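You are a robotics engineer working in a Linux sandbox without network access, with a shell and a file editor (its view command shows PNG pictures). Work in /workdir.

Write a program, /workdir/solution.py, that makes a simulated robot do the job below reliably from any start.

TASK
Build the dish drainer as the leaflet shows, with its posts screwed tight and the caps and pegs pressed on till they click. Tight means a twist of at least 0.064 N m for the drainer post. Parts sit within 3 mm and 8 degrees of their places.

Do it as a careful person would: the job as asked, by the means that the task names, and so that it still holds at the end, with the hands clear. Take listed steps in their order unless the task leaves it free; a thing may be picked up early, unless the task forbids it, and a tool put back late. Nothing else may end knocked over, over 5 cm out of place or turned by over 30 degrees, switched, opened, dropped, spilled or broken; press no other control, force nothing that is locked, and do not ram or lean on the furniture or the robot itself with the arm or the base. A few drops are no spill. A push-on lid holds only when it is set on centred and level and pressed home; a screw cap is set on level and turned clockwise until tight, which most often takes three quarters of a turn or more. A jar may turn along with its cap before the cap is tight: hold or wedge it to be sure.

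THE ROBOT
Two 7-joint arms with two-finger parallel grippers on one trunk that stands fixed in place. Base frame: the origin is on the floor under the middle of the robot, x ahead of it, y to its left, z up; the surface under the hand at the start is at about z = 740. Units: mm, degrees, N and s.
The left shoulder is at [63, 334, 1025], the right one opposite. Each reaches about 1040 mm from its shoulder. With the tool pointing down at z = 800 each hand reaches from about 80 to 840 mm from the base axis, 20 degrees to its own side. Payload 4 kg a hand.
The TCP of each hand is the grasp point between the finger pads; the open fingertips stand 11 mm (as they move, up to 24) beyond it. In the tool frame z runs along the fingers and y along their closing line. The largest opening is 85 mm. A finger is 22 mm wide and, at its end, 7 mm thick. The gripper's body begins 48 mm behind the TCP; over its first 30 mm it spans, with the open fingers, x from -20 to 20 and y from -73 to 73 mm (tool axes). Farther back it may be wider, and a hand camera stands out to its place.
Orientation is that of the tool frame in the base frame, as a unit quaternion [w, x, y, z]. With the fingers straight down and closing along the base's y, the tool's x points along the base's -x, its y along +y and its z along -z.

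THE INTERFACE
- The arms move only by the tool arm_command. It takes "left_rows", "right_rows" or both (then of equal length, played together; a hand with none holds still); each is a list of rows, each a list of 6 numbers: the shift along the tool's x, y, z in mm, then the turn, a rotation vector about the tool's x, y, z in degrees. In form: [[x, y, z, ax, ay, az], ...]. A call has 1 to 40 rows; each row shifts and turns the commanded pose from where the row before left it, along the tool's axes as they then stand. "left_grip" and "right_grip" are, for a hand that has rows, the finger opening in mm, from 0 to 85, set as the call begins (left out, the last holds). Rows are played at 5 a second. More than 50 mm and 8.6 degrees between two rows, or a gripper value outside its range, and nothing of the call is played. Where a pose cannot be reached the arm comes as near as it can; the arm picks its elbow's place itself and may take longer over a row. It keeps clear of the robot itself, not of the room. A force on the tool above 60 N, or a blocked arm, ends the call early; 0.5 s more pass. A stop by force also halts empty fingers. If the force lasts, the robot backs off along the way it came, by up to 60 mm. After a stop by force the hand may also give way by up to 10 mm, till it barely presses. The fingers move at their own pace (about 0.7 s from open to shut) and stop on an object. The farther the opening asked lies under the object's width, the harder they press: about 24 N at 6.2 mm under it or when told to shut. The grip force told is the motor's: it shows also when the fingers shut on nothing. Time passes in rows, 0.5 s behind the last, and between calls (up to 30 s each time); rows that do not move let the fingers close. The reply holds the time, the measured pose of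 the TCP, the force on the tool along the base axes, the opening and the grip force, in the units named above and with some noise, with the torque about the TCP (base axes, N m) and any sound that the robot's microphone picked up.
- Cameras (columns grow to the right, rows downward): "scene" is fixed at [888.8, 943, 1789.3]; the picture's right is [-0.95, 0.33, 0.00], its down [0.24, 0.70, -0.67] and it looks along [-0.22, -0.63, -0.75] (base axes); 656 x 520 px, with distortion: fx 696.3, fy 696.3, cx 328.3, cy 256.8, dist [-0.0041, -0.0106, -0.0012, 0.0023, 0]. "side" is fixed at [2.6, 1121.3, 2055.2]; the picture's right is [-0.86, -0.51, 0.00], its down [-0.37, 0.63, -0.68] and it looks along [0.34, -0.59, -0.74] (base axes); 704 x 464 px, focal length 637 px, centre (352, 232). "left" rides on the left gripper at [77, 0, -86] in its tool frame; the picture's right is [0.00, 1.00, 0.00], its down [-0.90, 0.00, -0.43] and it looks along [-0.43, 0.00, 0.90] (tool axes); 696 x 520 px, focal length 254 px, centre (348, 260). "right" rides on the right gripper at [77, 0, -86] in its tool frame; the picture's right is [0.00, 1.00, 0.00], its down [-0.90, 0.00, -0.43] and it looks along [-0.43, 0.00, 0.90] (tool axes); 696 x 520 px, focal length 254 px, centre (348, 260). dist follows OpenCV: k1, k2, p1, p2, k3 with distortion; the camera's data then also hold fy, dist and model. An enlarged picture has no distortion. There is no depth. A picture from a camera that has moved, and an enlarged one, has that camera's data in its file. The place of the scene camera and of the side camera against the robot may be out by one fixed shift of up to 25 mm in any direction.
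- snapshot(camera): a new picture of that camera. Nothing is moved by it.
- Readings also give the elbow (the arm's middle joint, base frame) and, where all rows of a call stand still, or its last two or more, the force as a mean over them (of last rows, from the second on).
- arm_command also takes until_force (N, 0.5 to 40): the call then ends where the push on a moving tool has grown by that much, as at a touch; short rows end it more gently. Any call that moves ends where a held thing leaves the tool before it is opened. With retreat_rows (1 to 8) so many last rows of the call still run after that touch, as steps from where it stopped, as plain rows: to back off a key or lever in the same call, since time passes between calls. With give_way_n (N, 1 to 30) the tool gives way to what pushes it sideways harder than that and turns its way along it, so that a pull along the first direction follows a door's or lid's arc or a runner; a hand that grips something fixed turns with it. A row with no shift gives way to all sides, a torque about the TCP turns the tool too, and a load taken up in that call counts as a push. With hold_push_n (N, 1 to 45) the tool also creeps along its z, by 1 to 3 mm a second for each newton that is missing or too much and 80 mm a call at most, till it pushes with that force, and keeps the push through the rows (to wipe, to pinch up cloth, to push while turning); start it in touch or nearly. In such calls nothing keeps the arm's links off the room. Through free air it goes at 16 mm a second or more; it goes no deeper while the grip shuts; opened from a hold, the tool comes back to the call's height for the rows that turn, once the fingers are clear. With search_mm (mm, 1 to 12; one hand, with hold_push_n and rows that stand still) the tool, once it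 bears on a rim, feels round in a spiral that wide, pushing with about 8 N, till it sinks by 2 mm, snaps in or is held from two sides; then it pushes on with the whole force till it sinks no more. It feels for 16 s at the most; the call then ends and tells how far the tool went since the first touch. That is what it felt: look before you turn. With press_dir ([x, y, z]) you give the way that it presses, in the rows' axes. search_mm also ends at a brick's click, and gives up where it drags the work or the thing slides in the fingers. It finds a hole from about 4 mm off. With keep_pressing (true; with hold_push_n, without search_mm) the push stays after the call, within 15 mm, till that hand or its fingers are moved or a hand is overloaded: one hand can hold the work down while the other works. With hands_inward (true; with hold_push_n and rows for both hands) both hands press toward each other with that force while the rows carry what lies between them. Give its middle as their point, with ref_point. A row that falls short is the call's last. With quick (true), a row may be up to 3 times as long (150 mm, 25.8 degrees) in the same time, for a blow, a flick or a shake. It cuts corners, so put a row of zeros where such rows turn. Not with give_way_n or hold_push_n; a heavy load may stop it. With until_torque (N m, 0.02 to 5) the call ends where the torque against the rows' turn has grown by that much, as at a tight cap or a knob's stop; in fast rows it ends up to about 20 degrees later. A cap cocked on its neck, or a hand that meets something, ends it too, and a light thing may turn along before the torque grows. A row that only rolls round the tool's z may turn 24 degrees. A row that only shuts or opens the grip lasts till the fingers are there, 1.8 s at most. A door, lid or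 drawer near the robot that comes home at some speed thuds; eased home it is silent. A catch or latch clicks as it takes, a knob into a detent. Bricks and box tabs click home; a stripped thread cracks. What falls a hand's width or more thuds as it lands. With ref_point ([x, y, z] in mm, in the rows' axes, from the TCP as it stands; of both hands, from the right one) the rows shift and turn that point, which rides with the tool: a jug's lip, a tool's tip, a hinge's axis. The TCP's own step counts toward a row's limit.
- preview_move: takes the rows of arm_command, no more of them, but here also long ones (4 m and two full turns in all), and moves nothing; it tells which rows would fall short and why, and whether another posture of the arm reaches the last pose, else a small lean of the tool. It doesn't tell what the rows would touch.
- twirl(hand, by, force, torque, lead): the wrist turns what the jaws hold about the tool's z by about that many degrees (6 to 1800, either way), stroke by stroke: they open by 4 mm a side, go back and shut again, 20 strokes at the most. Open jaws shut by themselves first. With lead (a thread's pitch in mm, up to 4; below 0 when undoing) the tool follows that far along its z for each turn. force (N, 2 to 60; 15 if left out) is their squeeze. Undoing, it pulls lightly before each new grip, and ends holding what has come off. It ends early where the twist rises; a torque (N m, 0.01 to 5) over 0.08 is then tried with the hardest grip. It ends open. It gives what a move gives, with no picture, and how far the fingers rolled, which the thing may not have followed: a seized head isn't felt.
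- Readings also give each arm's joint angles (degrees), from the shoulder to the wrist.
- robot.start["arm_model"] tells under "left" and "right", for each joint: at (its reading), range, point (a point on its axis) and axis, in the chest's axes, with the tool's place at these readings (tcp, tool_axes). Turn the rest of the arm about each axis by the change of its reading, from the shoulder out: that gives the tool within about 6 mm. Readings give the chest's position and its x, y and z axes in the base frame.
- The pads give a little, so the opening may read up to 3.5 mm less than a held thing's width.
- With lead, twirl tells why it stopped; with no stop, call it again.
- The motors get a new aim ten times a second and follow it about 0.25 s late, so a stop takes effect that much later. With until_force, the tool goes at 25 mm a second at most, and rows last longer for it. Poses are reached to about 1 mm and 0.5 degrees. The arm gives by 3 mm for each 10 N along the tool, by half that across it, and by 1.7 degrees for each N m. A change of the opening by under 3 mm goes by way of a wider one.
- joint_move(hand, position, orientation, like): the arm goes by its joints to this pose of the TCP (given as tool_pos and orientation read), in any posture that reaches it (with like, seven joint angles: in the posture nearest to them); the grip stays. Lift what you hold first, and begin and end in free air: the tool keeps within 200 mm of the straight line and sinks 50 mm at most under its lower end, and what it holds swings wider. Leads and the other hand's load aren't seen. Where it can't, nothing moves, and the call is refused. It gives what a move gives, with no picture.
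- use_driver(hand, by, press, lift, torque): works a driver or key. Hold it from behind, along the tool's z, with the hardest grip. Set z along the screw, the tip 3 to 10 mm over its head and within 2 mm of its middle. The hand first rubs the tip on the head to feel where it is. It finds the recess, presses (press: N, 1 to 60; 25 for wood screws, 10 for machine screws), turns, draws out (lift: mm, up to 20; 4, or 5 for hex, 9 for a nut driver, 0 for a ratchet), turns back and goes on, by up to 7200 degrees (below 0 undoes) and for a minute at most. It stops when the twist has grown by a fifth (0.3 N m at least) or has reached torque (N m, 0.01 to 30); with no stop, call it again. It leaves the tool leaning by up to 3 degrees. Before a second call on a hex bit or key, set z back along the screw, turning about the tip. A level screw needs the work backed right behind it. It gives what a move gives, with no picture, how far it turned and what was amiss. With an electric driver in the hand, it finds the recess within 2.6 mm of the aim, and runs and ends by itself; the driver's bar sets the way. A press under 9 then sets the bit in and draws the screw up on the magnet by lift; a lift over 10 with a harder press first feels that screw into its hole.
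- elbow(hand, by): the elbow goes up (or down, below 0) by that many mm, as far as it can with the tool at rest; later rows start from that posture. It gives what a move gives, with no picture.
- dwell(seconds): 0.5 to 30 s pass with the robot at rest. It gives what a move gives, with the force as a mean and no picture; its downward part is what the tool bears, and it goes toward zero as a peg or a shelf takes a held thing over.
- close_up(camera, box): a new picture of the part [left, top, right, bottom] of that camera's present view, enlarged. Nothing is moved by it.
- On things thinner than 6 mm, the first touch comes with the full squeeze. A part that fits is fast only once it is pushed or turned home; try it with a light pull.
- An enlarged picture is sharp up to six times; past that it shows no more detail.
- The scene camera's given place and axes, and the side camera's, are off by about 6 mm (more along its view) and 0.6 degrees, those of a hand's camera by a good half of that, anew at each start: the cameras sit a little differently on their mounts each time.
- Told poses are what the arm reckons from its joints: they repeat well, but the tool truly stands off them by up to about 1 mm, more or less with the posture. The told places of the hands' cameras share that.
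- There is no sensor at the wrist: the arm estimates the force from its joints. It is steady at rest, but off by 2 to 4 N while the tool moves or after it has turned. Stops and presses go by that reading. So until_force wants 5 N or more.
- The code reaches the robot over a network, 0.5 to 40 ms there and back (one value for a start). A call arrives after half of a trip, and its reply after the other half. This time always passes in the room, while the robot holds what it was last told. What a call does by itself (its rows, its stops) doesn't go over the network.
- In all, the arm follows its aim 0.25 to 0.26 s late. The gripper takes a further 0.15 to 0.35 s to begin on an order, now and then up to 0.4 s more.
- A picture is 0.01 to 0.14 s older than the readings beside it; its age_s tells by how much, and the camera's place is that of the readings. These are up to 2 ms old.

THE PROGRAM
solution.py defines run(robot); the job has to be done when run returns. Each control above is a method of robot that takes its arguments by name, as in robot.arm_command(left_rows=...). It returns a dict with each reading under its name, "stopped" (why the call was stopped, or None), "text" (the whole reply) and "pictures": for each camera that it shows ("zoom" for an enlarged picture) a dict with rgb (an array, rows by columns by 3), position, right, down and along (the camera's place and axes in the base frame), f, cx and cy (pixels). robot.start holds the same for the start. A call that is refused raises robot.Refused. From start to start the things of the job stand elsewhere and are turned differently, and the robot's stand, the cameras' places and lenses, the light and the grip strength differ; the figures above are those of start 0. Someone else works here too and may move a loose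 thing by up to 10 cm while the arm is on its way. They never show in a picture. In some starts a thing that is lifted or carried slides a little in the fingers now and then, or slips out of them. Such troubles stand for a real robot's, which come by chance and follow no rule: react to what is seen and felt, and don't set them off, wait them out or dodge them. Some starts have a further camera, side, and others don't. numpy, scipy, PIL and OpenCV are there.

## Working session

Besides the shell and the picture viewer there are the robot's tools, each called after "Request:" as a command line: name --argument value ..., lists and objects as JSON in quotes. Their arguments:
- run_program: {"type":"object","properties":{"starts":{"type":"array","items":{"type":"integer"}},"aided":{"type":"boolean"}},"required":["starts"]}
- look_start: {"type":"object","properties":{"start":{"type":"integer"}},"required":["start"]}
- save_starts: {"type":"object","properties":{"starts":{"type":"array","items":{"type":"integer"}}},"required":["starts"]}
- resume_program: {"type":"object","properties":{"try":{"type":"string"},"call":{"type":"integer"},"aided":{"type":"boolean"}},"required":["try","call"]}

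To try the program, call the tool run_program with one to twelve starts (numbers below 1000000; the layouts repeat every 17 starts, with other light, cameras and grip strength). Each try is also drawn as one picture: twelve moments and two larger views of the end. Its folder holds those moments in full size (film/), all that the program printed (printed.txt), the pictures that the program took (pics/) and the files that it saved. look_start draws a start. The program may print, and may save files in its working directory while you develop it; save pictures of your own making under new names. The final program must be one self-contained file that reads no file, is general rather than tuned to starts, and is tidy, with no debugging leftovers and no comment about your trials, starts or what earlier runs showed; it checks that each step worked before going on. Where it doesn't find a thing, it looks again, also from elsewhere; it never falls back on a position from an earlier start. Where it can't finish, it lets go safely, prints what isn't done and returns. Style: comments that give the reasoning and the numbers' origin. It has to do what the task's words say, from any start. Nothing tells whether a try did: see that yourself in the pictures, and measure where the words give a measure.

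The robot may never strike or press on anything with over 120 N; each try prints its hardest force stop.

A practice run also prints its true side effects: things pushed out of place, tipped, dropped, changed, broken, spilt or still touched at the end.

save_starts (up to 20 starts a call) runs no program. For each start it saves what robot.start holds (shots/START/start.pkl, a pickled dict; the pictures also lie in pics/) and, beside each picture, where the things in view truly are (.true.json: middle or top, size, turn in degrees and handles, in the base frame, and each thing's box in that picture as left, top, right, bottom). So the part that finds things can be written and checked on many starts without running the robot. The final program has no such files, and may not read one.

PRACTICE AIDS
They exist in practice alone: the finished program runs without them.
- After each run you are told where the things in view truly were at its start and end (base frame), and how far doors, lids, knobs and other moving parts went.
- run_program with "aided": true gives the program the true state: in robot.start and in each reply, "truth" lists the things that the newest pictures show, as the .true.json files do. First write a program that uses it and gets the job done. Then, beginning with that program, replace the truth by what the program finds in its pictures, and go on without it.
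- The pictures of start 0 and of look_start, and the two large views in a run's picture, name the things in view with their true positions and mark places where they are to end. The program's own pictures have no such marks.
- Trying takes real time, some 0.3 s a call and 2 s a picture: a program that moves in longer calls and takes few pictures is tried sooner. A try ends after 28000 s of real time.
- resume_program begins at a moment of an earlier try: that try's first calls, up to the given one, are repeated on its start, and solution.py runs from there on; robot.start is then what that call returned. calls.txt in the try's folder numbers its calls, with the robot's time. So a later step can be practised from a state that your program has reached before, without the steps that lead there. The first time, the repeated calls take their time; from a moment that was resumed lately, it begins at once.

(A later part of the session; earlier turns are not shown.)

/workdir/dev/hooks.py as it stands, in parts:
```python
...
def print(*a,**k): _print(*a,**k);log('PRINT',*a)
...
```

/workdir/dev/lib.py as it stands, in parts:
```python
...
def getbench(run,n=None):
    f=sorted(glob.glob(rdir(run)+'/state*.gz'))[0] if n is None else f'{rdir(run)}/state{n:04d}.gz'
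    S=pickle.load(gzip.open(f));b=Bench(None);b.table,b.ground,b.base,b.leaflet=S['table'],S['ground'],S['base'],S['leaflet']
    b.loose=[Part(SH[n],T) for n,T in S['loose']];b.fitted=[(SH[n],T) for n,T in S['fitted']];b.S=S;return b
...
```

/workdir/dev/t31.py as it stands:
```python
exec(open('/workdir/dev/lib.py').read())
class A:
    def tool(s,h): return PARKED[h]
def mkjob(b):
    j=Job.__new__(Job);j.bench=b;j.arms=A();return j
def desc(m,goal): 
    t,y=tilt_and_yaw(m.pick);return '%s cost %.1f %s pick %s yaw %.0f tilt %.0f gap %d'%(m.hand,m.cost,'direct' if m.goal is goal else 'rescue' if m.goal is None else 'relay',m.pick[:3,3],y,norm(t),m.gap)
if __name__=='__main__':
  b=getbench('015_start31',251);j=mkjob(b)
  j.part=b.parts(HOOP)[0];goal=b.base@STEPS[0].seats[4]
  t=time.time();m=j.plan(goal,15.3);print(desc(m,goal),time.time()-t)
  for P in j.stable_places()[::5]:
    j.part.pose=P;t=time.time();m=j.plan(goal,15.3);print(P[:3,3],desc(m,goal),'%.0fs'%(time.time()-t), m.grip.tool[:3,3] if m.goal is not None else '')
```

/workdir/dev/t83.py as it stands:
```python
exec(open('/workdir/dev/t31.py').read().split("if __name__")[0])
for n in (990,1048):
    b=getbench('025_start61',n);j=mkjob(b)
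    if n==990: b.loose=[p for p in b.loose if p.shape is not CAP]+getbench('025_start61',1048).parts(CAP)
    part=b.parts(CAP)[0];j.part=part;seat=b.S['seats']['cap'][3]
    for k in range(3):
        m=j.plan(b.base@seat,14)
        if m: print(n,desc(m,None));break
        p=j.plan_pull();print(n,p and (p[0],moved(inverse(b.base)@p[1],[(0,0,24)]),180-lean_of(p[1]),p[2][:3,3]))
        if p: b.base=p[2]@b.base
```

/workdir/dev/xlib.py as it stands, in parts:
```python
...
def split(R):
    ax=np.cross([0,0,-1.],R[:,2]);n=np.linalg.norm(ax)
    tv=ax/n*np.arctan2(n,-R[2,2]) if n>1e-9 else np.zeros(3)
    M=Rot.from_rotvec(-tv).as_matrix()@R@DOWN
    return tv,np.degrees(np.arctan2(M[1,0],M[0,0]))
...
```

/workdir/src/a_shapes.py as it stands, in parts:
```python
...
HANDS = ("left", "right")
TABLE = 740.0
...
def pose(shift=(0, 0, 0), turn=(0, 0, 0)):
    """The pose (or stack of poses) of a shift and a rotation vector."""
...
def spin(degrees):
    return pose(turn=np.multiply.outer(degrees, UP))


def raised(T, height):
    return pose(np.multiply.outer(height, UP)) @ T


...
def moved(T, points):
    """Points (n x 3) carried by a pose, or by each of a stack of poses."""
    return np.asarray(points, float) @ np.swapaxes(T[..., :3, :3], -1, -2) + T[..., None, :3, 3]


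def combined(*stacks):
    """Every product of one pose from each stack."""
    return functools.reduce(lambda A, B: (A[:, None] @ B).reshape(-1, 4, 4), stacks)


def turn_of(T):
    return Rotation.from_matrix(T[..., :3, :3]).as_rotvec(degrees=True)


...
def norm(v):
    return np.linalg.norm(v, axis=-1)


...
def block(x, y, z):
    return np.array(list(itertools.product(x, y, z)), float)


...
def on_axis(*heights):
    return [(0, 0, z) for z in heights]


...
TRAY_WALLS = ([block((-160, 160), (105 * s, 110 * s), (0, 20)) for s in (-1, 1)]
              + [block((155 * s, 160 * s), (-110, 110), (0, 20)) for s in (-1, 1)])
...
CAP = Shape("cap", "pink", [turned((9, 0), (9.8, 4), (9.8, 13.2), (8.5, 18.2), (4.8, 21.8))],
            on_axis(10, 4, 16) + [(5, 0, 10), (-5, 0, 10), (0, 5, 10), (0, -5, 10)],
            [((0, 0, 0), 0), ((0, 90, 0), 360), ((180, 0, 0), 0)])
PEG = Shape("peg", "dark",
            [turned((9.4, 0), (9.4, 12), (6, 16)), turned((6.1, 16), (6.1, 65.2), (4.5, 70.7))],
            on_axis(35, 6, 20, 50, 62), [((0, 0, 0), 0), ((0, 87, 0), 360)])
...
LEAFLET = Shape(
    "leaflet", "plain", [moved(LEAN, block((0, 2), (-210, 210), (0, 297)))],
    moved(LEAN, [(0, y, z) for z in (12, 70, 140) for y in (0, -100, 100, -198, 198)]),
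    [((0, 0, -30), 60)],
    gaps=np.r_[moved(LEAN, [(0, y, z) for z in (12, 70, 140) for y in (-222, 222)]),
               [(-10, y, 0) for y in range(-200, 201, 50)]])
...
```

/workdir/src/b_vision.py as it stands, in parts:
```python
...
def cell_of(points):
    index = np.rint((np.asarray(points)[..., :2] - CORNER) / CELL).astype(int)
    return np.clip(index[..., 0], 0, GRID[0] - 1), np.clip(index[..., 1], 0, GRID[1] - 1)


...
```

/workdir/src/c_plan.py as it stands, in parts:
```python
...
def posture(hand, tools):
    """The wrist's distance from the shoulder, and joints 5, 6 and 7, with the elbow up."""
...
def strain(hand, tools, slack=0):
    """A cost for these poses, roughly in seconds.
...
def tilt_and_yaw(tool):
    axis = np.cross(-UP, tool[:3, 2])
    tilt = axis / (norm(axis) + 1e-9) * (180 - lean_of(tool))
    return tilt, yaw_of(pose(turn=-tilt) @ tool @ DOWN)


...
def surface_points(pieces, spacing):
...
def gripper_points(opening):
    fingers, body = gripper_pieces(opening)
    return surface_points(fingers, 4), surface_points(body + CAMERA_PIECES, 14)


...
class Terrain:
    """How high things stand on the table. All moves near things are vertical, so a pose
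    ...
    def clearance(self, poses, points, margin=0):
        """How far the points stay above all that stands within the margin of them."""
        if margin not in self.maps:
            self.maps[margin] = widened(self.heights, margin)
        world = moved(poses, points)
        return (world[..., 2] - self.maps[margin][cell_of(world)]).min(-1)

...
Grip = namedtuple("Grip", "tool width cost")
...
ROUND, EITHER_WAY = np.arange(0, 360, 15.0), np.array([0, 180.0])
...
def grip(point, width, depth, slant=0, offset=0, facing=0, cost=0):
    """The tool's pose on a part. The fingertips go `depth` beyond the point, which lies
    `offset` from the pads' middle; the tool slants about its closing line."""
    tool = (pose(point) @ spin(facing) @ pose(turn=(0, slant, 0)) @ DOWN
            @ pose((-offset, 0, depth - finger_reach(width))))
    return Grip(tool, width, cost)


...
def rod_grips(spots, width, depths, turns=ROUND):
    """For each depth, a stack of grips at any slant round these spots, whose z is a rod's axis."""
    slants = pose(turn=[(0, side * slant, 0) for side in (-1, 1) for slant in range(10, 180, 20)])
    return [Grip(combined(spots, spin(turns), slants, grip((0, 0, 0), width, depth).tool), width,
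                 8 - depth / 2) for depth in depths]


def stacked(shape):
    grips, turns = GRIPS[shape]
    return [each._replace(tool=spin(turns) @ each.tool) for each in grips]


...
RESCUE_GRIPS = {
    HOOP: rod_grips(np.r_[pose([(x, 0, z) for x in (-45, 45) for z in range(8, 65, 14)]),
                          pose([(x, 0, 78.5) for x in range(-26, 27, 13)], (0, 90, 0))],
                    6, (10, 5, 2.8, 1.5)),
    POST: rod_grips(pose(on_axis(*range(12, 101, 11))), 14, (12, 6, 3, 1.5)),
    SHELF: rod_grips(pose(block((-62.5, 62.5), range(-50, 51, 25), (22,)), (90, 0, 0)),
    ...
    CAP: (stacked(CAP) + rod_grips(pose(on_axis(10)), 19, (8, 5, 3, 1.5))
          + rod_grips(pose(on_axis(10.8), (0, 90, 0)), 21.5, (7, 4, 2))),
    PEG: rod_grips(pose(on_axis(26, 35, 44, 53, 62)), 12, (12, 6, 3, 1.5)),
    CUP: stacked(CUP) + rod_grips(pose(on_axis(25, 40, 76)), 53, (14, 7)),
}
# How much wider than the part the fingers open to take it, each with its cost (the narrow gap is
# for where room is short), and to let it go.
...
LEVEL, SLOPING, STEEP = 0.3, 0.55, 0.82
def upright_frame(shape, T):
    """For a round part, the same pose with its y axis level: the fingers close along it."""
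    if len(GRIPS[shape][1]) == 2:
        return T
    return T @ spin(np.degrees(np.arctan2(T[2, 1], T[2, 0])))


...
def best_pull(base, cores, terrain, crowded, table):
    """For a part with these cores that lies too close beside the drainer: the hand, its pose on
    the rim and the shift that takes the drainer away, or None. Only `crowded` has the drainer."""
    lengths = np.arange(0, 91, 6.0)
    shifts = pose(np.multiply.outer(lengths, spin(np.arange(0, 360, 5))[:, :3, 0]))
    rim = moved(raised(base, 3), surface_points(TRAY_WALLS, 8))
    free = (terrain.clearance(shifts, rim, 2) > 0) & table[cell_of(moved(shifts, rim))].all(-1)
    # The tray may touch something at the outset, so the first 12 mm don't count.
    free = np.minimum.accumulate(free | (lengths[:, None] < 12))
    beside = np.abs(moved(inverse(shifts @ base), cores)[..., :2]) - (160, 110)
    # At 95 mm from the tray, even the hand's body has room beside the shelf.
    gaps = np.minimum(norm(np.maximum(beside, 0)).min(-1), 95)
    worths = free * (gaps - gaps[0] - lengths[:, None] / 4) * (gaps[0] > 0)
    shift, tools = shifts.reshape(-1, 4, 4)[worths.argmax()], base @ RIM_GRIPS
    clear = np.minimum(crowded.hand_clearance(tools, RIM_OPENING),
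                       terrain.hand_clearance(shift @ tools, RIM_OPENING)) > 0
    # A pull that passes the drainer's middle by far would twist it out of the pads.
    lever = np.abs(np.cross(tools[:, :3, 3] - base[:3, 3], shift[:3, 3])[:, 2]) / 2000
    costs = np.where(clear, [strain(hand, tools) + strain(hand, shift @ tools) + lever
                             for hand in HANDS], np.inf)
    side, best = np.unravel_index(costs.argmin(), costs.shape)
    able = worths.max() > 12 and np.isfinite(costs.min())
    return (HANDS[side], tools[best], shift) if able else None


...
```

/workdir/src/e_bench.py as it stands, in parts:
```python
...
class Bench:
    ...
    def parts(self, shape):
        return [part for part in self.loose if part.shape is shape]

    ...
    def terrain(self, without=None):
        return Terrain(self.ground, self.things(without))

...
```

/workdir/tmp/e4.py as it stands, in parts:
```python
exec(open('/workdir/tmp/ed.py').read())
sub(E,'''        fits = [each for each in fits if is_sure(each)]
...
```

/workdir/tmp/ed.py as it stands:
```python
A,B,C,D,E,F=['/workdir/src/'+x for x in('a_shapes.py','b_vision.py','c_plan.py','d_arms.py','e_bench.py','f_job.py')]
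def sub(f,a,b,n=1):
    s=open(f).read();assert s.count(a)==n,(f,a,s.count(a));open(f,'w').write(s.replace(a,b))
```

```bash
cd /workdir; cat > dev/t84.py <<'EOF'
exec(open('/workdir/dev/t31.py').read().split("if __name__")[0])
b=getbench('025_start61',990);j=mkjob(b)
b.loose=[p for p in b.loose if p.shape is not CAP]+getbench('025_start61',1048).parts(CAP)
part=b.parts(CAP)[0];j.part=part;b.base=pose((-89.7,7.8,0))@b.base;ter=b.terrain(part)
print(part.pose[:3,2],part.centre,b.leaflet[:3,3],turn_of(b.leaflet))
for each in RESCUE_GRIPS[CAP]:
    picks=upright_frame(CAP,part.pose)@each.tool
    ok=(np.abs(picks[:,2,1])<STEEP)&(picks[:,2,2]<-.5)
    if not ok.any(): continue
    picks=picks[ok];op=round(each.width+8)
    f,bd=gripper_points(op);cf=ter.clearance(picks,f);cb=ter.clearance(picks,bd,8)-4
    for hand in HANDS:
        st=strain(hand,picks)+strain(hand,raised(picks,70))
        for k in np.nonzero((cf>-.1)&(cb>-15))[0]:
            P=posture(hand,picks[k]);P2=posture(hand,raised(picks[k],70));t,y=tilt_and_yaw(picks[k])
            if hand=='right': print(hand,each.width,'cost %.1f'%each.cost,'yaw %.0f'%y,t[:2].round(),'cf %.1f cb %.1f'%(cf[k],cb[k]),'st %.1f'%st[k],np.array(P).round(),round(P2.reach))
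EOF
python3 dev/t84.py | head -60; sed -n 1,170p src/d_arms.py
```

```text
[0.24 0.97 0.  ] [ 741.1  -148.63  749.73] [756.78 -38.34 744.82] [ 0.06  0.08 -1.52]
right 21.5 cost 6.0 yaw -179 [  0. -10.] cf 0.6 cb -14.2 st 0.5 [651.  -3.  52. -16.] 660
right 21.5 cost 7.0 yaw -179 [  0. -10.] cf 6.4 cb -12.2 st 0.5 [651.  -3.  52. -16.] 660


# ---------------------------------------------------------------------------- arms

class Setback(Exception):
    """A step went wrong; looking again and trying anew may mend it."""


# Paces, as mm and degrees to a row. A plain row may have 50 and 8.6, a quick one three times that.
# The arm is 3.3 N/mm stiff and stops 0.25 s after 60 N, so at GENTLE a blow stays under 120 N.
BRISK, STEADY, LADEN, GENTLE, SLOW, CREEP = (80, 16), (40, 8), (25, 8), (12, 4), (5, 1), (2.5, 1)
STILL = [[0.0] * 6]
# The arm's force reading is off by up to 4 N while it moves; a touch is twice that.
TOUCH = 8


def rows_through(poses, pace):
    """Rows that lead through these poses at an even pace."""
    distances, angles = apart(poses[:-1], poses[1:])
    clock = np.r_[0, np.cumsum(np.maximum(distances / pace[0], angles / pace[1]) + 1e-6)]
    ticks = np.linspace(0, clock[-1], int(clock[-1]) + 2)
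    stops = pose(np.stack([np.interp(ticks, clock, poses[:, k, 3]) for k in range(3)], 1))
    stops[:, :3, :3] = Slerp(clock, Rotation.from_matrix(poses[:, :3, :3]))(ticks).as_matrix()
    steps = inverse(stops[:-1]) @ stops[1:]
    return np.c_[steps[:, :3, 3], turn_of(steps)].tolist()


class Arms:
    """The robot's controls, in terms of poses."""

    def __init__(self, robot):
        self.robot, self.now = robot, robot.start
        self.lenses = {hand: Lens() for hand in HANDS}
        self.clicks = 0     # parts heard to snap on, less those heard to pop off

    def ask(self, name, **arguments):
        """Works a control and listens."""
        try:
            reply = getattr(self.robot, name)(**arguments)
        except self.robot.Refused as refusal:
            raise Setback(f"{name} was refused: {refusal}") from refusal
        heard = " ".join(line for line in reply["text"].splitlines() if line.startswith("heard"))
        self.clicks += heard.count("snap") + heard.count("click") - heard.count("pop")
        return reply

    def call(self, name, **arguments):
        """Works a control that moves an arm, and returns why it stopped early, if it did."""
        self.now = self.ask(name, **arguments)
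        return self.now["stopped"]

    def tool(self, hand):
        w, x, y, z = self.now[hand + "_orientation"]
        return pose(self.now[hand + "_tool_pos"],
                    Rotation.from_quat([x, y, z, w]).as_rotvec(degrees=True))

    def opening(self, hand):
        return self.now[hand + "_gripper_width"]

    def play(self, hand, rows, opening=None, **options):
        if opening is not None:
            options[hand + "_grip"] = float(np.clip(opening, 0, 85))
        for first in range(0, len(rows), 40):
            options[hand + "_rows"] = rows[first:first + 40]
            stopped = self.call("arm_command", **options)
            if stopped:
                return stopped
        return None

    def follow(self, hand, poses, pace, opening=None, rest=0):
        """Goes through these poses in free air, and then stands still for `rest` rows."""
        rows = rows_through(np.array([self.tool(hand), *poses]), pace) + STILL * rest
        stopped = self.play(hand, rows, opening, quick=pace == BRISK)
        if stopped:
            raise Setback(f"the {hand} hand {stopped}")

    def settle(self, hand, goal, within=0.7):
        """Goes straight to a pose nearby, and makes up for what the joints' friction leaves."""
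        for _ in range(3):
            distance, angle = apart(self.tool(hand), goal)
            if distance < within and angle < within:
                return
            self.follow(hand, [goal], GENTLE, rest=1)

    def rise(self, hand, height):
        """Goes straight up. After a push the first millimetres commanded only take that off."""
        self.settle(hand, raised(self.tool(hand), height), 4)

    def lower(self, hand, depth, pace=CREEP):
        """Goes straight down until it touches something; tells whether it did."""
        tool = self.tool(hand)
        rows = rows_through(np.array([tool, raised(tool, -depth)]), pace)
        return bool(self.play(hand, rows, until_force=TOUCH))

    def press(self, hand, force, seconds, **options):
        """Presses straight down with this force."""
        down = (self.tool(hand)[:3, :3].T @ -UP).tolist()
        self.play(hand, STILL * round(5 * seconds), hold_push_n=force, press_dir=down, **options)

    def set_fingers(self, hand, opening):
        self.play(hand, STILL, opening)

    def mind_elbow(self, hand):
        """Rolls swing the elbow outward, where a wall may be, or back toward the mast between
        the shoulders; this puts it up again."""
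        elbow, high = np.array(self.now[hand + "_elbow"]), high_elbow(hand, self.tool(hand))
        outward = SIDE[hand] * elbow[1] > 460 and SIDE[hand] * (elbow[1] - high[1]) > 90
        backward = norm(elbow[:2]) < 170 and elbow[0] < high[0] - 50
        if outward or backward:
            self.call("elbow", hand=hand, by=300)

    def is_wound(self, hand):
        """Where the elbow passes over the shoulder, joints 1 and 3 may swing round by half a
        turn. Joint 1 then meets its end as soon as the elbow has to go inward or outward."""
        return abs(self.now[hand + "_joint angles"][0]) > 105

    def unwind(self, hand):
        """For a parked hand: its elbow is right over the shoulder, so the hand hardly moves.
        Many postures are alike there, and the arm may settle on one that is still half wound."""
        for _ in range(3):
            joints = self.now[hand + "_joint angles"]
            if abs(joints[0]) > 60:
                self.call("joint_move", hand=hand, position=self.now[hand + "_tool_pos"],
                          orientation=self.now[hand + "_orientation"],
                          like=[-22, 5, 0, joints[3], 0, joints[5], joints[6]])

    def way_to(self, hand, goal):
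        return way_between(hand, self.tool(hand), goal, self.now[hand + "_joint angles"][6])

    def travel(self, hand, way, terrain, opening=None, load=None):
        """Goes straight up, along the way above the terrain, and straight down to its end;
        tells whether it got there."""
        goal = way[-1]
        for width in {round(each) for each in (self.opening(hand), opening) if each is not None}:
            way = flight(hand, way, terrain, width, load)
        if way[:, 2, 3].max() > 1200:
            raise Setback(f"there is no clear way for the {hand} hand")
        if apart(self.tool(hand), way[0])[0] > 3:
            self.follow(hand, way[:1], STEADY if load is None else LADEN)
        # The elbow swings by half the roll, so it is minded after each 70 degrees.
        legs = int(np.ptp(np.unwrap(posture(hand, way).roll, period=360)) / 70) + 1
        for leg in np.array_split(way, legs):
            self.follow(hand, leg, BRISK if load is None else LADEN, opening)
            self.mind_elbow(hand)
        distance, angle = apart(self.tool(hand), way[-1])
        if distance < 10 and angle < 3:
            self.follow(hand, [way[-1], goal], GENTLE, rest=2)
            return True
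        self.call("elbow", hand=hand, by=300)
        return False

    def look(self, hand, points=None):
        """A picture of this hand's camera, enlarged to these points if any are given."""
        eye = self.tool(hand) @ CAMERA
        if points is None:
            picture = self.ask("snapshot", camera=hand)["pictures"][hand]
        else:
            local = moved(inverse(eye), points)
            uv = PICTURE / 2 + FOCAL * local[:, :2] / np.maximum(local[:, 2:], 20)
            low, high = np.clip([uv.min(0) - 12, uv.max(0) + 12], 0, PICTURE)
            size = PICTURE * np.clip(((high - low) / PICTURE).max(), 0.2, 1)
            corner = np.clip((low + high - size) / 2, 0, PICTURE - size)
            box = [int(edge) for edge in (*corner, *(corner + size))]
            picture = self.ask("close_up", camera=hand, box=box)["pictures"]["zoom"]
        # The picture tells its axes more finely than the quaternion does.
        axes = np.c_[picture["right"], picture["down"], picture["along"]]
        eye[:3, :3] = Rotation.from_matrix(axes).as_matrix()
        return View(picture, self.lenses[hand], eye, self.opening(hand))
```

```bash
cd /workdir; cat > /tmp/e3.py <<'EOF'
exec(open('/workdir/tmp/ed.py').read())
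sub(C,'''    # At 95 mm from the tray, even the hand's body has room beside the shelf.
    gaps = np.minimum(norm(np.maximum(beside, 0)).min(-1), 95)
''','''    # At 140 mm from the tray, even the hand's camera has room beside the shelf.
    gaps = np.minimum(norm(np.maximum(beside, 0)).min(-1), 140)
''')
EOF
python3 /tmp/e3.py; python3 dev/t83.py; (python3 dev/mc2.py 71 40 cap > tmp/m71.txt & python3 dev/mc2.py 72 40 peg > tmp/m72.txt; wait); grep -c . tmp/m71.txt tmp/m72.txt; grep -h "FAIL\|LOOP" tmp/m71.txt tmp/m72.txt
```

```text
990 ('left', array([[ -19.11, -106.62,   15.01]]), np.float64(14.10682715285705), array([-89.66,  -7.84,   0.  ]))
990 None
990 None
1048 ('left', array([[ -39.11, -106.62,   15.01]]), np.float64(14.146522658120375), array([-54.,   0.,   0.]))
1048 None
1048 None
tmp/m71.txt:40
tmp/m72.txt:40
start12 cap in 2 [404.  72. 762.] base [-32. -93.] FAIL 4s
start12 cap in 2 [404.  45. 762.] base [ -5. -93.] FAIL 4s
start34 cap in 2 [582.  99. 761.] base [-39.  93.] FAIL 4s
start34 peg in 0 [532. 109. 760.] base [-90.  93.] FAIL 2s
start1 peg in 0 [ 609. -100.  760.] base [-31.  93.] push[  2. -21.] FAIL 3s
start37 peg in 1 [330. -26. 759.] base [-30. -93.] FAIL 2s
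start34 peg leaf 0 [799.  28. 748.] base [224.  44.] pull[-32.  27.] FAIL 2s
start2 peg in 0 [544. 148. 760.] base [-78.  93.] FAIL 2s
start37 peg out 0 [ 416. -228.  748.] base [172.  -8.] push[-132.  -12.] FAIL 3s
start5 peg out 1 [ 405. -295.  748.] base [-172.    3.] push[35. -5.] FAIL 4s
```

```bash
cd /workdir; cat > dev/t85.py <<'EOF'
exec(open('/workdir/dev/t31.py').read().split("if __name__")[0])
b=getbench('025_start61',990);j=mkjob(b)
b.loose=[p for p in b.loose if p.shape is not CAP]+getbench('025_start61',1048).parts(CAP)
part=b.parts(CAP)[0];j.part=part;b.base=pose((-89.7,-7.8,0))@b.base
base=b.base;cores=moved(part.pose,CAP.cores);crowded=b.terrain();table=b.table
others=[(e.shape,e.pose) for e in b.loose if e is not part]+[(LEAFLET,b.leaflet)];terrain=Terrain(b.ground,others)
lengths = np.arange(0, 91, 6.0)
shifts = pose(np.multiply.outer(lengths, spin(np.arange(0, 360, 5))[:, :3, 0]))
rim = moved(raised(base, 3), surface_points(TRAY_WALLS, 8))
f1=(terrain.clearance(shifts, rim, 2) > 0);f2=table[cell_of(moved(shifts, rim))].all(-1)
print(f1[:,30:44].astype(int),f2[:,30:44].astype(int))
H=crowded.heights*b.table;i,jj=cell_of(base[:3,3]);r=170
im=cv2.applyColorMap(np.uint8(np.clip(np.sqrt(np.maximum(H-TABLE+2,0))*16,0,255)),cv2.COLORMAP_VIRIDIS);im=cv2.copyMakeBorder(im,r,r,r,r,cv2.BORDER_CONSTANT)[i:i+2*r,jj:jj+2*r][::-1,::-1]
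cv2.imwrite('/workdir/tmp/a.png',cv2.resize(im,None,fx=2,fy=2,interpolation=cv2.INTER_NEAREST))
EOF
python3 dev/t85.py | tr -d ' \n' | sed 's/\]\[/ /g'; python3 -c "
import cv2,numpy as np
a=cv2.imread('/workdir/tmp/a.png');b=cv2.imread('/workdir/tmp/mc71.png');c=cv2.imread('/workdir/tmp/mc72.png')
W=1440;pad=lambda x:np.pad(x,((0,0),(0,W-x.shape[1]),(0,0)))
cv2.imwrite('/workdir/tmp/b.png',np.vstack([pad(cv2.resize(a,None,fx=.7,fy=.7)),pad(b),pad(c)]))"
```

```text
[[11111111111111 00000000000000 00000000000000 00000000000000 00000000000000 00000011100000 01111111111100 11111111111000 11111111110000 11111111110000 01111111110000 00111111110000 00111111100000 00111111100000 00011111100000 00011111100000] [11111111111111 11111111111111 11111111111111 11111111111111 11111111111111 11111111111111 11111111111111 11111111111111 11111111111111 11111111111111 11111000111111 10000000000011 00000000000001 00000000000000 00000000000000 00000000000000]]
```

View /workdir/tmp/b.png

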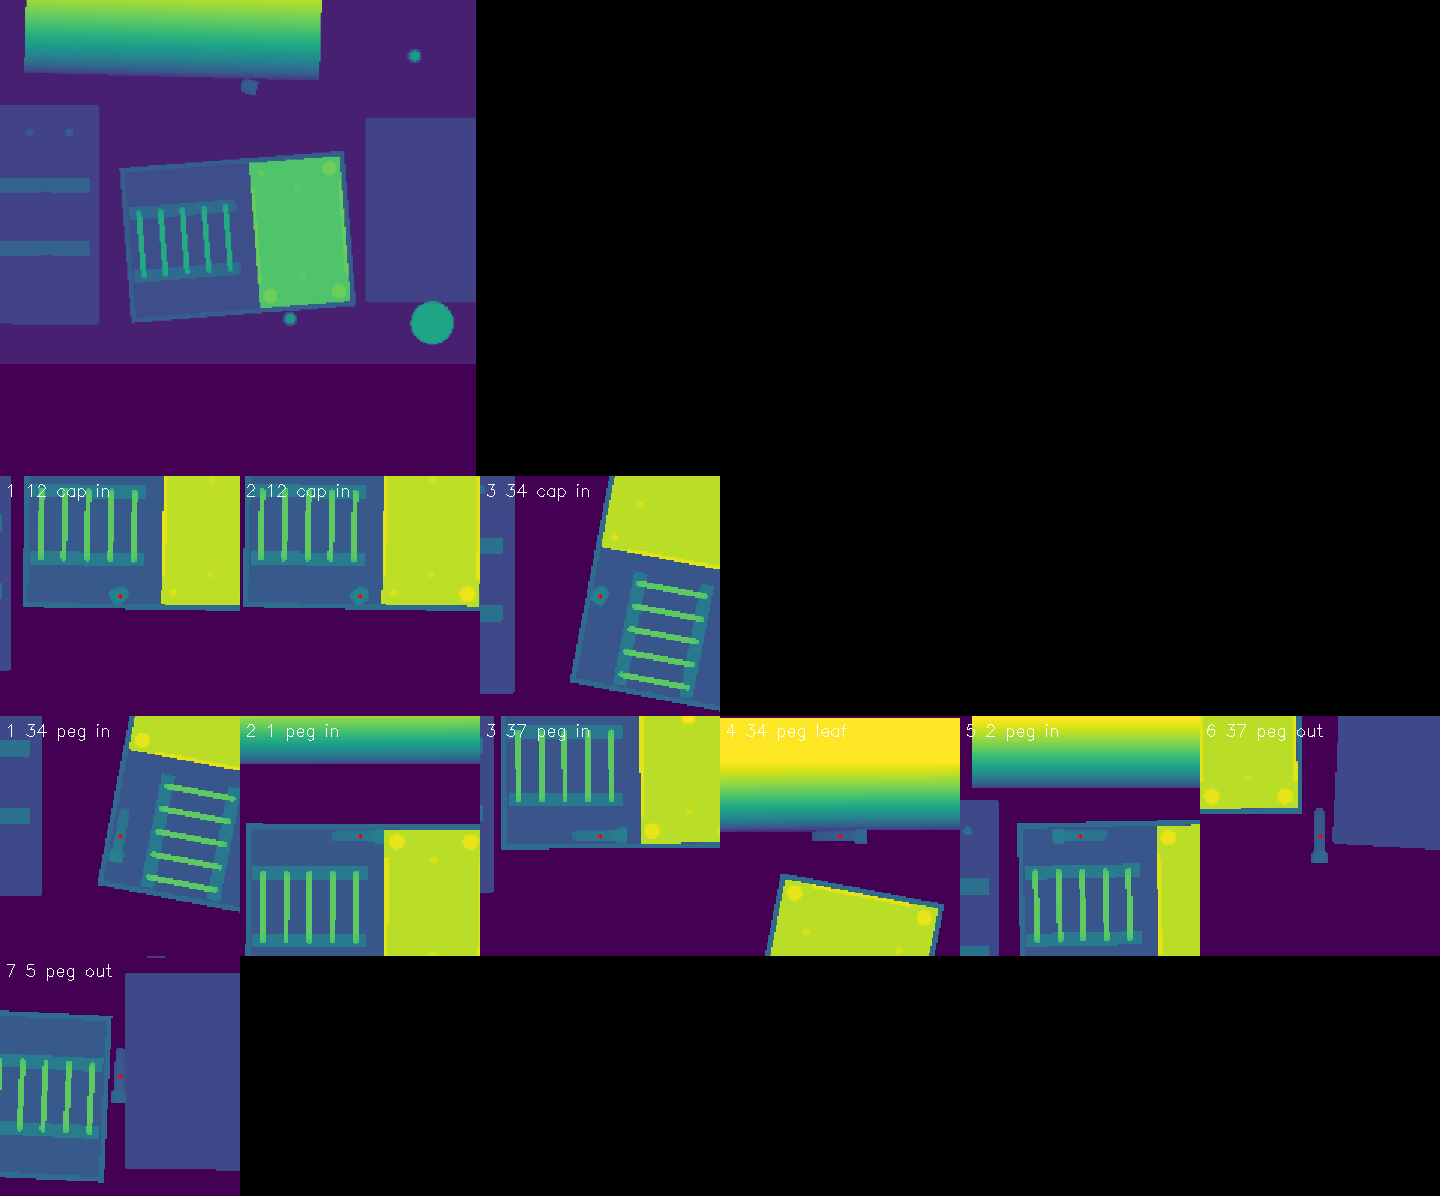

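```bash
cd /workdir; cat > /tmp/e4.py <<'EOF'
exec(open('/workdir/tmp/ed.py').read())
sub(C,'''    free = (terrain.clearance(shifts, rim, 2) > 0) & table[cell_of(moved(shifts, rim))].all(-1)
    # The tray may touch something at the outset, so the first 12 mm don't count.
    free = np.minimum.accumulate(free | (lengths[:, None] < 12))
''','''    # It keeps on the table, off the boards, and 10 mm from all that is higher than those. But it
    # may be nearer than that at the outset, so the first 12 mm don't count.
    room = np.minimum(terrain.clearance(shifts, rim, 2), terrain.clearance(shifts, rim, 10) + 8)
    free = (room > 0) & table[cell_of(moved(shifts, rim))].all(-1)
    free = np.minimum.accumulate(free | (lengths[:, None] < 12))
''')
sub(C,'''def stacked(shape):''','''def end_grips(length, skews, leans, depths):
    """Stacks of grips on a lying part, from end to end or askew of that. Beside a wall the hand
    has to lean away, and to take the part with the edges of its pads."""
    lying = pose((0, 0, length / 2), (0, 90, 0))
    tilts = pose(turn=block(leans, range(-24, 25, 12), (0,)))
    offsets = pose([(x, 0, 0) for x in (0, -4, 4, -7, 7)])
    return [Grip(combined(lying @ spin(90 + skew + EITHER_WAY), tilts,
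                          grip((0, 0, 0), length, depth).tool @ offsets),
                 length, 10 - depth / 2 + min(skew % 90, -skew % 90) / 10)
            for skew in skews for depth in depths]


def stacked(shape):''')
sub(C,'''          + rod_grips(pose(on_axis(10.8), (0, 90, 0)), 21.5, (7, 4, 2))),
    PEG: rod_grips(pose(on_axis(26, 35, 44, 53, 62)), 12, (12, 6, 3, 1.5)),
''','''          + rod_grips(pose(on_axis(10.8), (0, 90, 0)), 21.5, (7, 4, 2))
          + end_grips(21.5, np.arange(0, 180, 22.5), range(-24, 25, 12), (6, 3))),
    PEG: (rod_grips(pose(on_axis(26, 35, 44, 53, 62)), 12, (12, 6, 3, 1.5))
          + end_grips(70.7, (0,), (0, -4, 4), (6, 3))),
''')
EOF
python3 /tmp/e4.py; time python3 dev/t83.py; (python3 dev/mc2.py 71 40 cap > tmp/m71.txt & python3 dev/mc2.py 72 40 peg > tmp/m72.txt; wait); grep -h "FAIL\|LOOP" tmp/m71.txt tmp/m72.txt; grep -c pull tmp/m71.txt tmp/m72.txt; tail -12 tmp/m71.txt
```

```text
990 ('left', array([[ -19.11, -106.62,   15.01]]), np.float64(14.10682715285705), array([-83.68,  -7.32,   0.  ]))
990 right cost 13.2 direct pick [ 730.22 -146.16  768.55] yaw 166 tilt 12 gap 20
1048 ('left', array([[ -39.11, -106.62,   15.01]]), np.float64(14.146522658120375), array([-48.,   0.,   0.]))
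1048 right cost 13.2 direct pick [ 730.22 -146.16  768.55] yaw 166 tilt 12 gap 20
start12 cap in 2 [404.  45. 762.] base [ -5. -93.] FAIL 5s
start1 peg in 0 [ 609. -100.  760.] base [-31.  93.] push[  2. -21.] FAIL 4s
start37 peg in 1 [330. -26. 759.] base [-30. -93.] FAIL 2s
start34 peg leaf 0 [799.  28. 748.] base [224.  44.] pull[-32.  27.] FAIL 3s
start5 peg out 1 [ 405. -295.  748.] base [-172.    3.] push[35. -5.] FAIL 4s
tmp/m71.txt:8
tmp/m72.txt:22
start48 cap in 1 [593. -75. 766.] base [-48.  93.] relay38 4s
start34 cap in 2 [582.  99. 761.] base [-39.  93.] rescue15 3s
start12 cap leaf 3 [654. 125. 752.] base [-89. 156.] rescue12 3s
start38 cap out 0 [ 426. -179.  759.] base [  -9. -122.] rescue8 3s
start48 cap leaf 0 [ 640. -126.  757.] base [  2. 142.] rescue19 3s
start15 cap leaf 1 [681. -11. 754.] base [ 56. 233.] pull[-90.   0.] relay15 6s
start9 cap leaf 3 [572. -86. 754.] base [ 54. 227.] pull[-90.   0.] rescue12 7s
start8 cap leaf 0 [659. -52. 753.] base [-206.  164.] relay20 3s
start37 cap leaf 0 [ 564. -129.  754.] base [ 74. 230.] pull[-90.   0.] relay16 8s
start1 cap in 3 [424. -45. 762.] base [-85. -93.] rescue10 3s
start37 cap out 1 [ 478. -228.  759.] base [172.  54.] rescue11 3s
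start1 cap out 3 [471.  41. 762.] base [-172.  -46.] direct25 1s
real	0m11.848s
user	0m11.644s
sys	0m0.274s
```

```bash
cd /workdir; for r in runs/025_*; do echo "== $r"; grep "PRINT" $r/log.txt | cut -c1-120; done
```

```text
== runs/025_start1003
 805 1226.4 PRINT The dish drainer is built.
 805 1226.4 PRINT end t 1226 real 2256 calls 805
== runs/025_start1015
 744 1070.6 PRINT Setback: the right hand stopped in row 12 (right hand): the held thing left the tool; the commanded po
 797 1140.6 PRINT The dish drainer is built.
 797 1140.6 PRINT end t 1141 real 2123 calls 797
== runs/025_start1016
 557  887.0 PRINT Setback: the drainer is not where it was.
 953 1480.7 PRINT The dish drainer is built.
 953 1480.7 PRINT end t 1481 real 2676 calls 953
== runs/025_start1017
 314  424.7 PRINT Setback: the post does not enter its seat.
 897 1336.7 PRINT The dish drainer is built.
 897 1336.7 PRINT end t 1337 real 2566 calls 897
== runs/025_start1031
 774 1144.5 PRINT The dish drainer is built.
 774 1144.5 PRINT end t 1144 real 2156 calls 774
== runs/025_start1037
 732 1161.5 PRINT Setback: the right hand stopped in row 11 (right hand): the held thing left the tool; the commanded po
 846 1324.3 PRINT Setback: the cup is not home in its seat.
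 892 1390.3 PRINT The dish drainer is built.
 892 1390.3 PRINT end t 1390 real 2458 calls 892
== runs/025_start1042
 782 1155.5 PRINT The dish drainer is built.
 782 1155.5 PRINT end t 1156 real 2230 calls 782
== runs/025_start52
 604  916.7 PRINT Setback: the cap is not in the fingers.
 807 1194.5 PRINT The dish drainer is built.
 807 1194.5 PRINT end t 1194 real 2212 calls 807
== runs/025_start55
  90  145.1 PRINT Setback: the hoop is not in the fingers.
 807 1204.2 PRINT Setback: the right hand stopped in row 7 (right hand): the held thing left the tool; the commanded pos
 834 1236.2 PRINT Setback: the cup is not where it was.
 874 1289.5 PRINT The dish drainer is built.
 874 1289.5 PRINT end t 1290 real 2393 calls 874
== runs/025_start58
 771 1153.4 PRINT The dish drainer is built.
 771 1153.4 PRINT end t 1153 real 2155 calls 771
== runs/025_start61
 122  177.2 PRINT Setback: the hoop is not in the fingers.
 256  325.4 PRINT Setback: the left hand stopped in row 11 (left hand): the held thing left the tool; the commanded pose
 505  727.7 PRINT Setback: the left hand stopped in row 4 (left hand): the held thing left the tool; the commanded pose 
 708 1054.2 PRINT Setback: the post is not between the fingers.
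 990 1490.1 PRINT Setback: the left hand stopped in row 28 (left hand): the held thing left the tool; the commanded pose
1048 1576.3 PRINT Setback: the fingers can't get at the cap.
1060 1593.5 PRINT Setback: the fingers can't get at the cap.
1072 1611.0 PRINT Setback: the fingers can't get at the cap.
1084 1630.2 PRINT Setback: the fingers can't get at the cap.
1096 1646.6 PRINT Setback: the fingers can't get at the cap.
1100 1657.9 PRINT Not done: cap 4, peg 1, peg 2, cup 1, making sure of the clicks.
1100 1657.9 PRINT end t 1658 real 2799 calls 1100
== runs/025_start67
 702 1061.5 PRINT Setback: the right hand stopped in row 1 (right hand): the held thing left the tool; the commanded pos
 788 1240.4 PRINT Setback: the cap does not enter its seat.
 871 1417.5 PRINT Setback: the cap does not enter its seat.
 953 1599.0 PRINT Setback: the cap does not enter its seat.
1037 1777.1 PRINT Setback: the cap does not enter its seat.
1123 1958.4 PRINT Setback: the cap does not enter its seat.
1135 1979.5 PRINT Not done: cap 4, peg 1, peg 2, cup 1, making sure of the clicks.
1135 1979.5 PRINT end t 1980 real 4506 calls 1135
```

```bash
cd /workdir; python3 dev/lg.py 025_start1016 490 640 | grep -v "set_fingers" | cut -c1-190
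```

```text
492 l lower/screw 9 [391.4 -60.6 871.9] y-120 t[0. 0.] F [-0.2, 0.6, 0.6] w 27.7 0.0
495 l wind/screw 14 [391.4 -60.9 868.7] y20 t[0. -0.] F [0.7, -1.2, -0.1] w 14.1 18.9
497 l wind/screw 15 [391.4 -61.2 868.7] y-120 t[-0. 0.] F [0.0, 0.0, 1.2] w 27.7 0.2
499 l wind/screw 14 [390.9 -60.9 868.4] y20 t[-0. 0.] F [-2.5, -0.7, -0.5] w 14.1 18.7
501 l wind/screw 15 [390.5 -60.8 868.2] y-120 t[-0. -0.] F [1.0, 0.7, 0.4] w 28.1 0.0
504 l wind/screw 14 [391.2 -61. 868.6] y20 t[0. 0.] F [-2.6, 0.2, 0.1] w 14.1 18.5
506 l wind/screw 15 [391.2 -61.3 869. ] y-120 t[-0. -0.] F [0.5, 0.0, 1.3] w 28.1 0.0
508 l wind/screw 14 [391. -60.9 868.3] y20 t[0. -0.] F [-1.6, -1.5, 0.0] w 14.1 19.1
510 l wind/screw 15 [391. -61.8 869.3] y-120 t[-0. -0.] F [0.4, -0.7, 0.1] w 28.1 0.1
512 l wind/screw 14 [390.3 -61.6 869.1] y20 t[0. 0.] F [-0.8, -1.2, 1.1] w 14.1 19.1
514 l wind/screw 15 [391.6 -60.3 869.6] y-120 t[-0. -0.] F [0.4, -0.9, 0.8] w 28.1 0.1
516 l wind/screw 14 [391.8 -60.8 869.6] y20 t[-0. -0.] F [0.8, -1.1, 0.1] w 14.1 18.2
518 l screw/install 10 [391.1 -61.5 869. ] y160 t[0. 0.] F [1.7, -0.8, 0.1] w 27.7 0.0
519 l screw/install twirl [390.3 -61.2 869. ] y159 t[0. 0.] F [-0.1, 0.6, 1.7] w 21.7 0.1 !! fingers rolled: 1.0 | strokes: 2 | stopped: the twist at the wrist rose to the torque asked for
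523  fit#135 confirm post [522, 523] a0.85 n89 c [391.2 -61.3 822.5] lean 0.0 d [0.2 0.3 0.6] [-0. -0. -0.]
523  > sits confirm True [0.4 0.6 0. ]
523 ==== install post 8 real 1618
530  fit#136 examine post [527, 530] a0.98 n85 c [624.8 372.9 811.7] lean 0.0 d [-0.4 0.7 0. ] [-0.1 0. -0.1]
530  > examine True post c[624.8 372.9 811.7] lean 0 yaw 179
530  > sits install False [453.6 -10.2 0. ]
530  > plan ('left', (2.1), True, '[624.8 372.9 858.7] y-151 t[-0. 0.]', '[0. 0. 111.] [-46.6 173.9 0. ]', 20) 0s
533  fit#137 take post [533] a0.98 n58 c [625.2 372.6 811.7] lean 0.2 d [0.3 -0.3 0. ] [-0.2 0. 0. ]
535 l lower/take 11 [624.5 372.4 858.1] y-151 t[-0. -0.] F [-0.1, -1.4, 2.4] w 33.4 0.0
537 l take/take 5 [624.8 372. 882.9] y-151 t[-0. -0.] F [0.6, -1.0, -0.3] w 13.7 39.6
547  fit#140 look_at_held post [546, 547] a0.83 n68 c [565.7 -77.1 851.5] lean 0.1 d [-0.3 -0.3 3.9] [0.1 -0. -0.3]
550 l lower/insert 7 [566.2 -76.3 881.8] y160 t[-0. 0.] F [-0.7, -0.9, 0.5] w 13.7 39.5 !! stop7: TOUCH
551 l press/insert 10 {'hold_push_n': 8, 'search_mm': 4} [567.3 -64.2 881.2] y160 t[-1. -1.] F [-4.5, -3.2, 6.6] w 13.7 39.5 !! the left tool went since the first touch: [1.3, 12.3, -0.6]
556  fit#142 base_in drainer [554] a0.30 n65 c [488.2 -34.1 750.9] lean 0.0 d [5.9 -5.1 0. ] [0. -0. 0.6] (+)
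556  fit#144 base_in drainer [556] a0.32 n115 c [491.2 -25.9 750.9] lean 0.0 d [8.9 3.1 0. ] [0. -0. 3.7] (+)
557  > find_drainer False False
557 PRINT Setback: the drainer is not where it was.
557 ==== install post 8 real 1721
561 l lower/put_down 9 [477.8 -109.1 872.1] y150 t[0. -0.] F [-1.2, -0.6, 1.2] w 14.1 39.8 !! stop8: TOUCH
569 l mind_elbow/travel elbow [347.9 -144.4 953.5] y120 t[9. -16.] F [0.2, -2.3, 0.4] w 85.1 0.0 !! left hand out of reach, approached as far as the arm can: row 1
574  > find_drainer True [479.2 -36.6 740.8] [-0.1 0.1 -98.4]
582  fit#145 examine post [577, 582] a0.21 n19 c [479.5 -104.4 817.2] lean 4.6 d [0.9 4.5 -4.7] [3.3 -2.7 -0.1]
582  find post True [577, 582] 4s a0.95 n149 c[425.8 -93.1 762.1] lean 88 | a0.92 n141 c[443.5 -96.4 761.3] lean 93 | a0.71 n104 c[449.1 -106.7 741.7] lean 89 | a0.63 n70 c[482.6 -195.8 772.
582  fit#146 at_rest post [577, 582] a0.82 n128 c [425.6 -93.4 760.1] lean 90.0 d [-0.2 -0.3 0.1] [0. 0. 0.4]
582  > examine True post c[425.8 -93.1 762.1] lean 88 yaw -11
588  fit#147 examine post [585, 588] a0.94 n197 c [425.6 -93.2 761.4] lean 87.9 d [-0.2 -0.1 -0.6] [0. -0.3 0. ]
588  fit#148 at_rest post [585, 588] a0.78 n163 c [425.4 -93.5 760.1] lean 90.0 d [-0.2 -0.3 0.1] [0. 0. 0.5]
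588  > examine True post c[425.6 -93.2 761.4] lean 88 yaw -11
588  > sits install False [73.7 0.4 88.1]
588  > plan ('left', (6.5), 'RESCUE', '[455.7 -98.8 778.3] y169 t[0. 2.]', '[18. 0. 34.] [-127.3 0. 127.3]', 20) 1s
593  fit#149 take post [593] a0.96 n115 c [426. -93. 761.4] lean 87.9 d [0.4 0.2 -0. ] [0. 0.1 -0. ]
594 l lower/take 6 [456.3 -98.9 778. ] y170 t[0. 2.] F [-0.5, 1.1, -0.2] w 33.8 0.1
596 l take/take 5 [456.1 -99.1 802.7] y169 t[0. 2.] F [0.2, 2.2, -1.1] w 13.7 38.9
600 l lower/put_down 9 [503. -115.9 777.6] y-180 t[-0. -0.] F [1.2, -0.4, 1.7] w 13.7 39.7
609  fit#150 examine post [606, 609] a0.95 n203 c [472.8 -116. 760. ] lean 90.0 d [-0. 0. 0.1] [0.2 -0. 0.2]
609  fit#151 at_rest post [606, 609] a0.95 n202 c [472.8 -116. 759.9] lean 90.0 d [-0. -0. 0.] [-0. -0. 0.]
609  > examine True post c[472.8 -116. 759.9] lean 90 yaw 180
609  > plan ('right', (9.6), '[728. -516. 747.] [-69.3 69.3 69.3]', '[456.7 -116.1 778.3] y-180 t[0. -0.]', '[18.5 -0. 80. ] [-127.3 0. 127.3]', 20) 6s
615  fit#152 take post [615] a0.97 n154 c [472.3 -115.6 759.8] lean 90.0 d [-0.5 0.4 -0.1] [0. 0. 0.1]
617 r lower/take 6 [456.1 -116.1 778.1] y-180 t[-0. -0.] F [-0.1, 0.8, 1.9] w 33.8 0.1
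619 r take/take 5 [456.6 -115.9 802.5] y-180 t[-0. -0.] F [-0.9, -1.0, -2.4] w 13.7 40.0
623 r lower/put_down 9 [729.3 -435.3 767.8] y90 t[-1. -0.] F [-4.0, 3.1, 3.9] w 13.7 40.0
632  fit#153 examine post [629, 632] a0.85 n188 c [728.7 -451.7 748.1] lean 89.8 d [-0.6 0.1 -1.6] [1.1 0.5 -0.4]
632  fit#154 at_rest post [629, 632] a0.84 n186 c [728.7 -451.6 747.1] lean 90.1 d [0. 0.1 0.1] [-0.1 -0. 0.1]
632  > examine True post c[728.7 -451.6 747.1] lean 90 yaw 90
632  > plan ('right', (23.0), True, '[729. -424.3 766.8] y90 t[-45. 0.]', '[19.8 0. 91.3] [166.3 0. -68.9]', 20) 0s
635  fit#155 take post [635] a0.94 n127 c [729.3 -451.5 747.2] lean 90.1 d [0.5 0.1 0.1] [-0. -0. -0.]
636 r lower/take 6 [729.2 -424.7 767.1] y90 t[-45. 0.] F [-0.1, -1.9, 0.4] w 34.6 0.1
638 r take/take 5 [728.8 -424.6 791. ] y90 t[-45. 0.] F [-1.4, -1.9, -1.9] w 13.7 40.1
```

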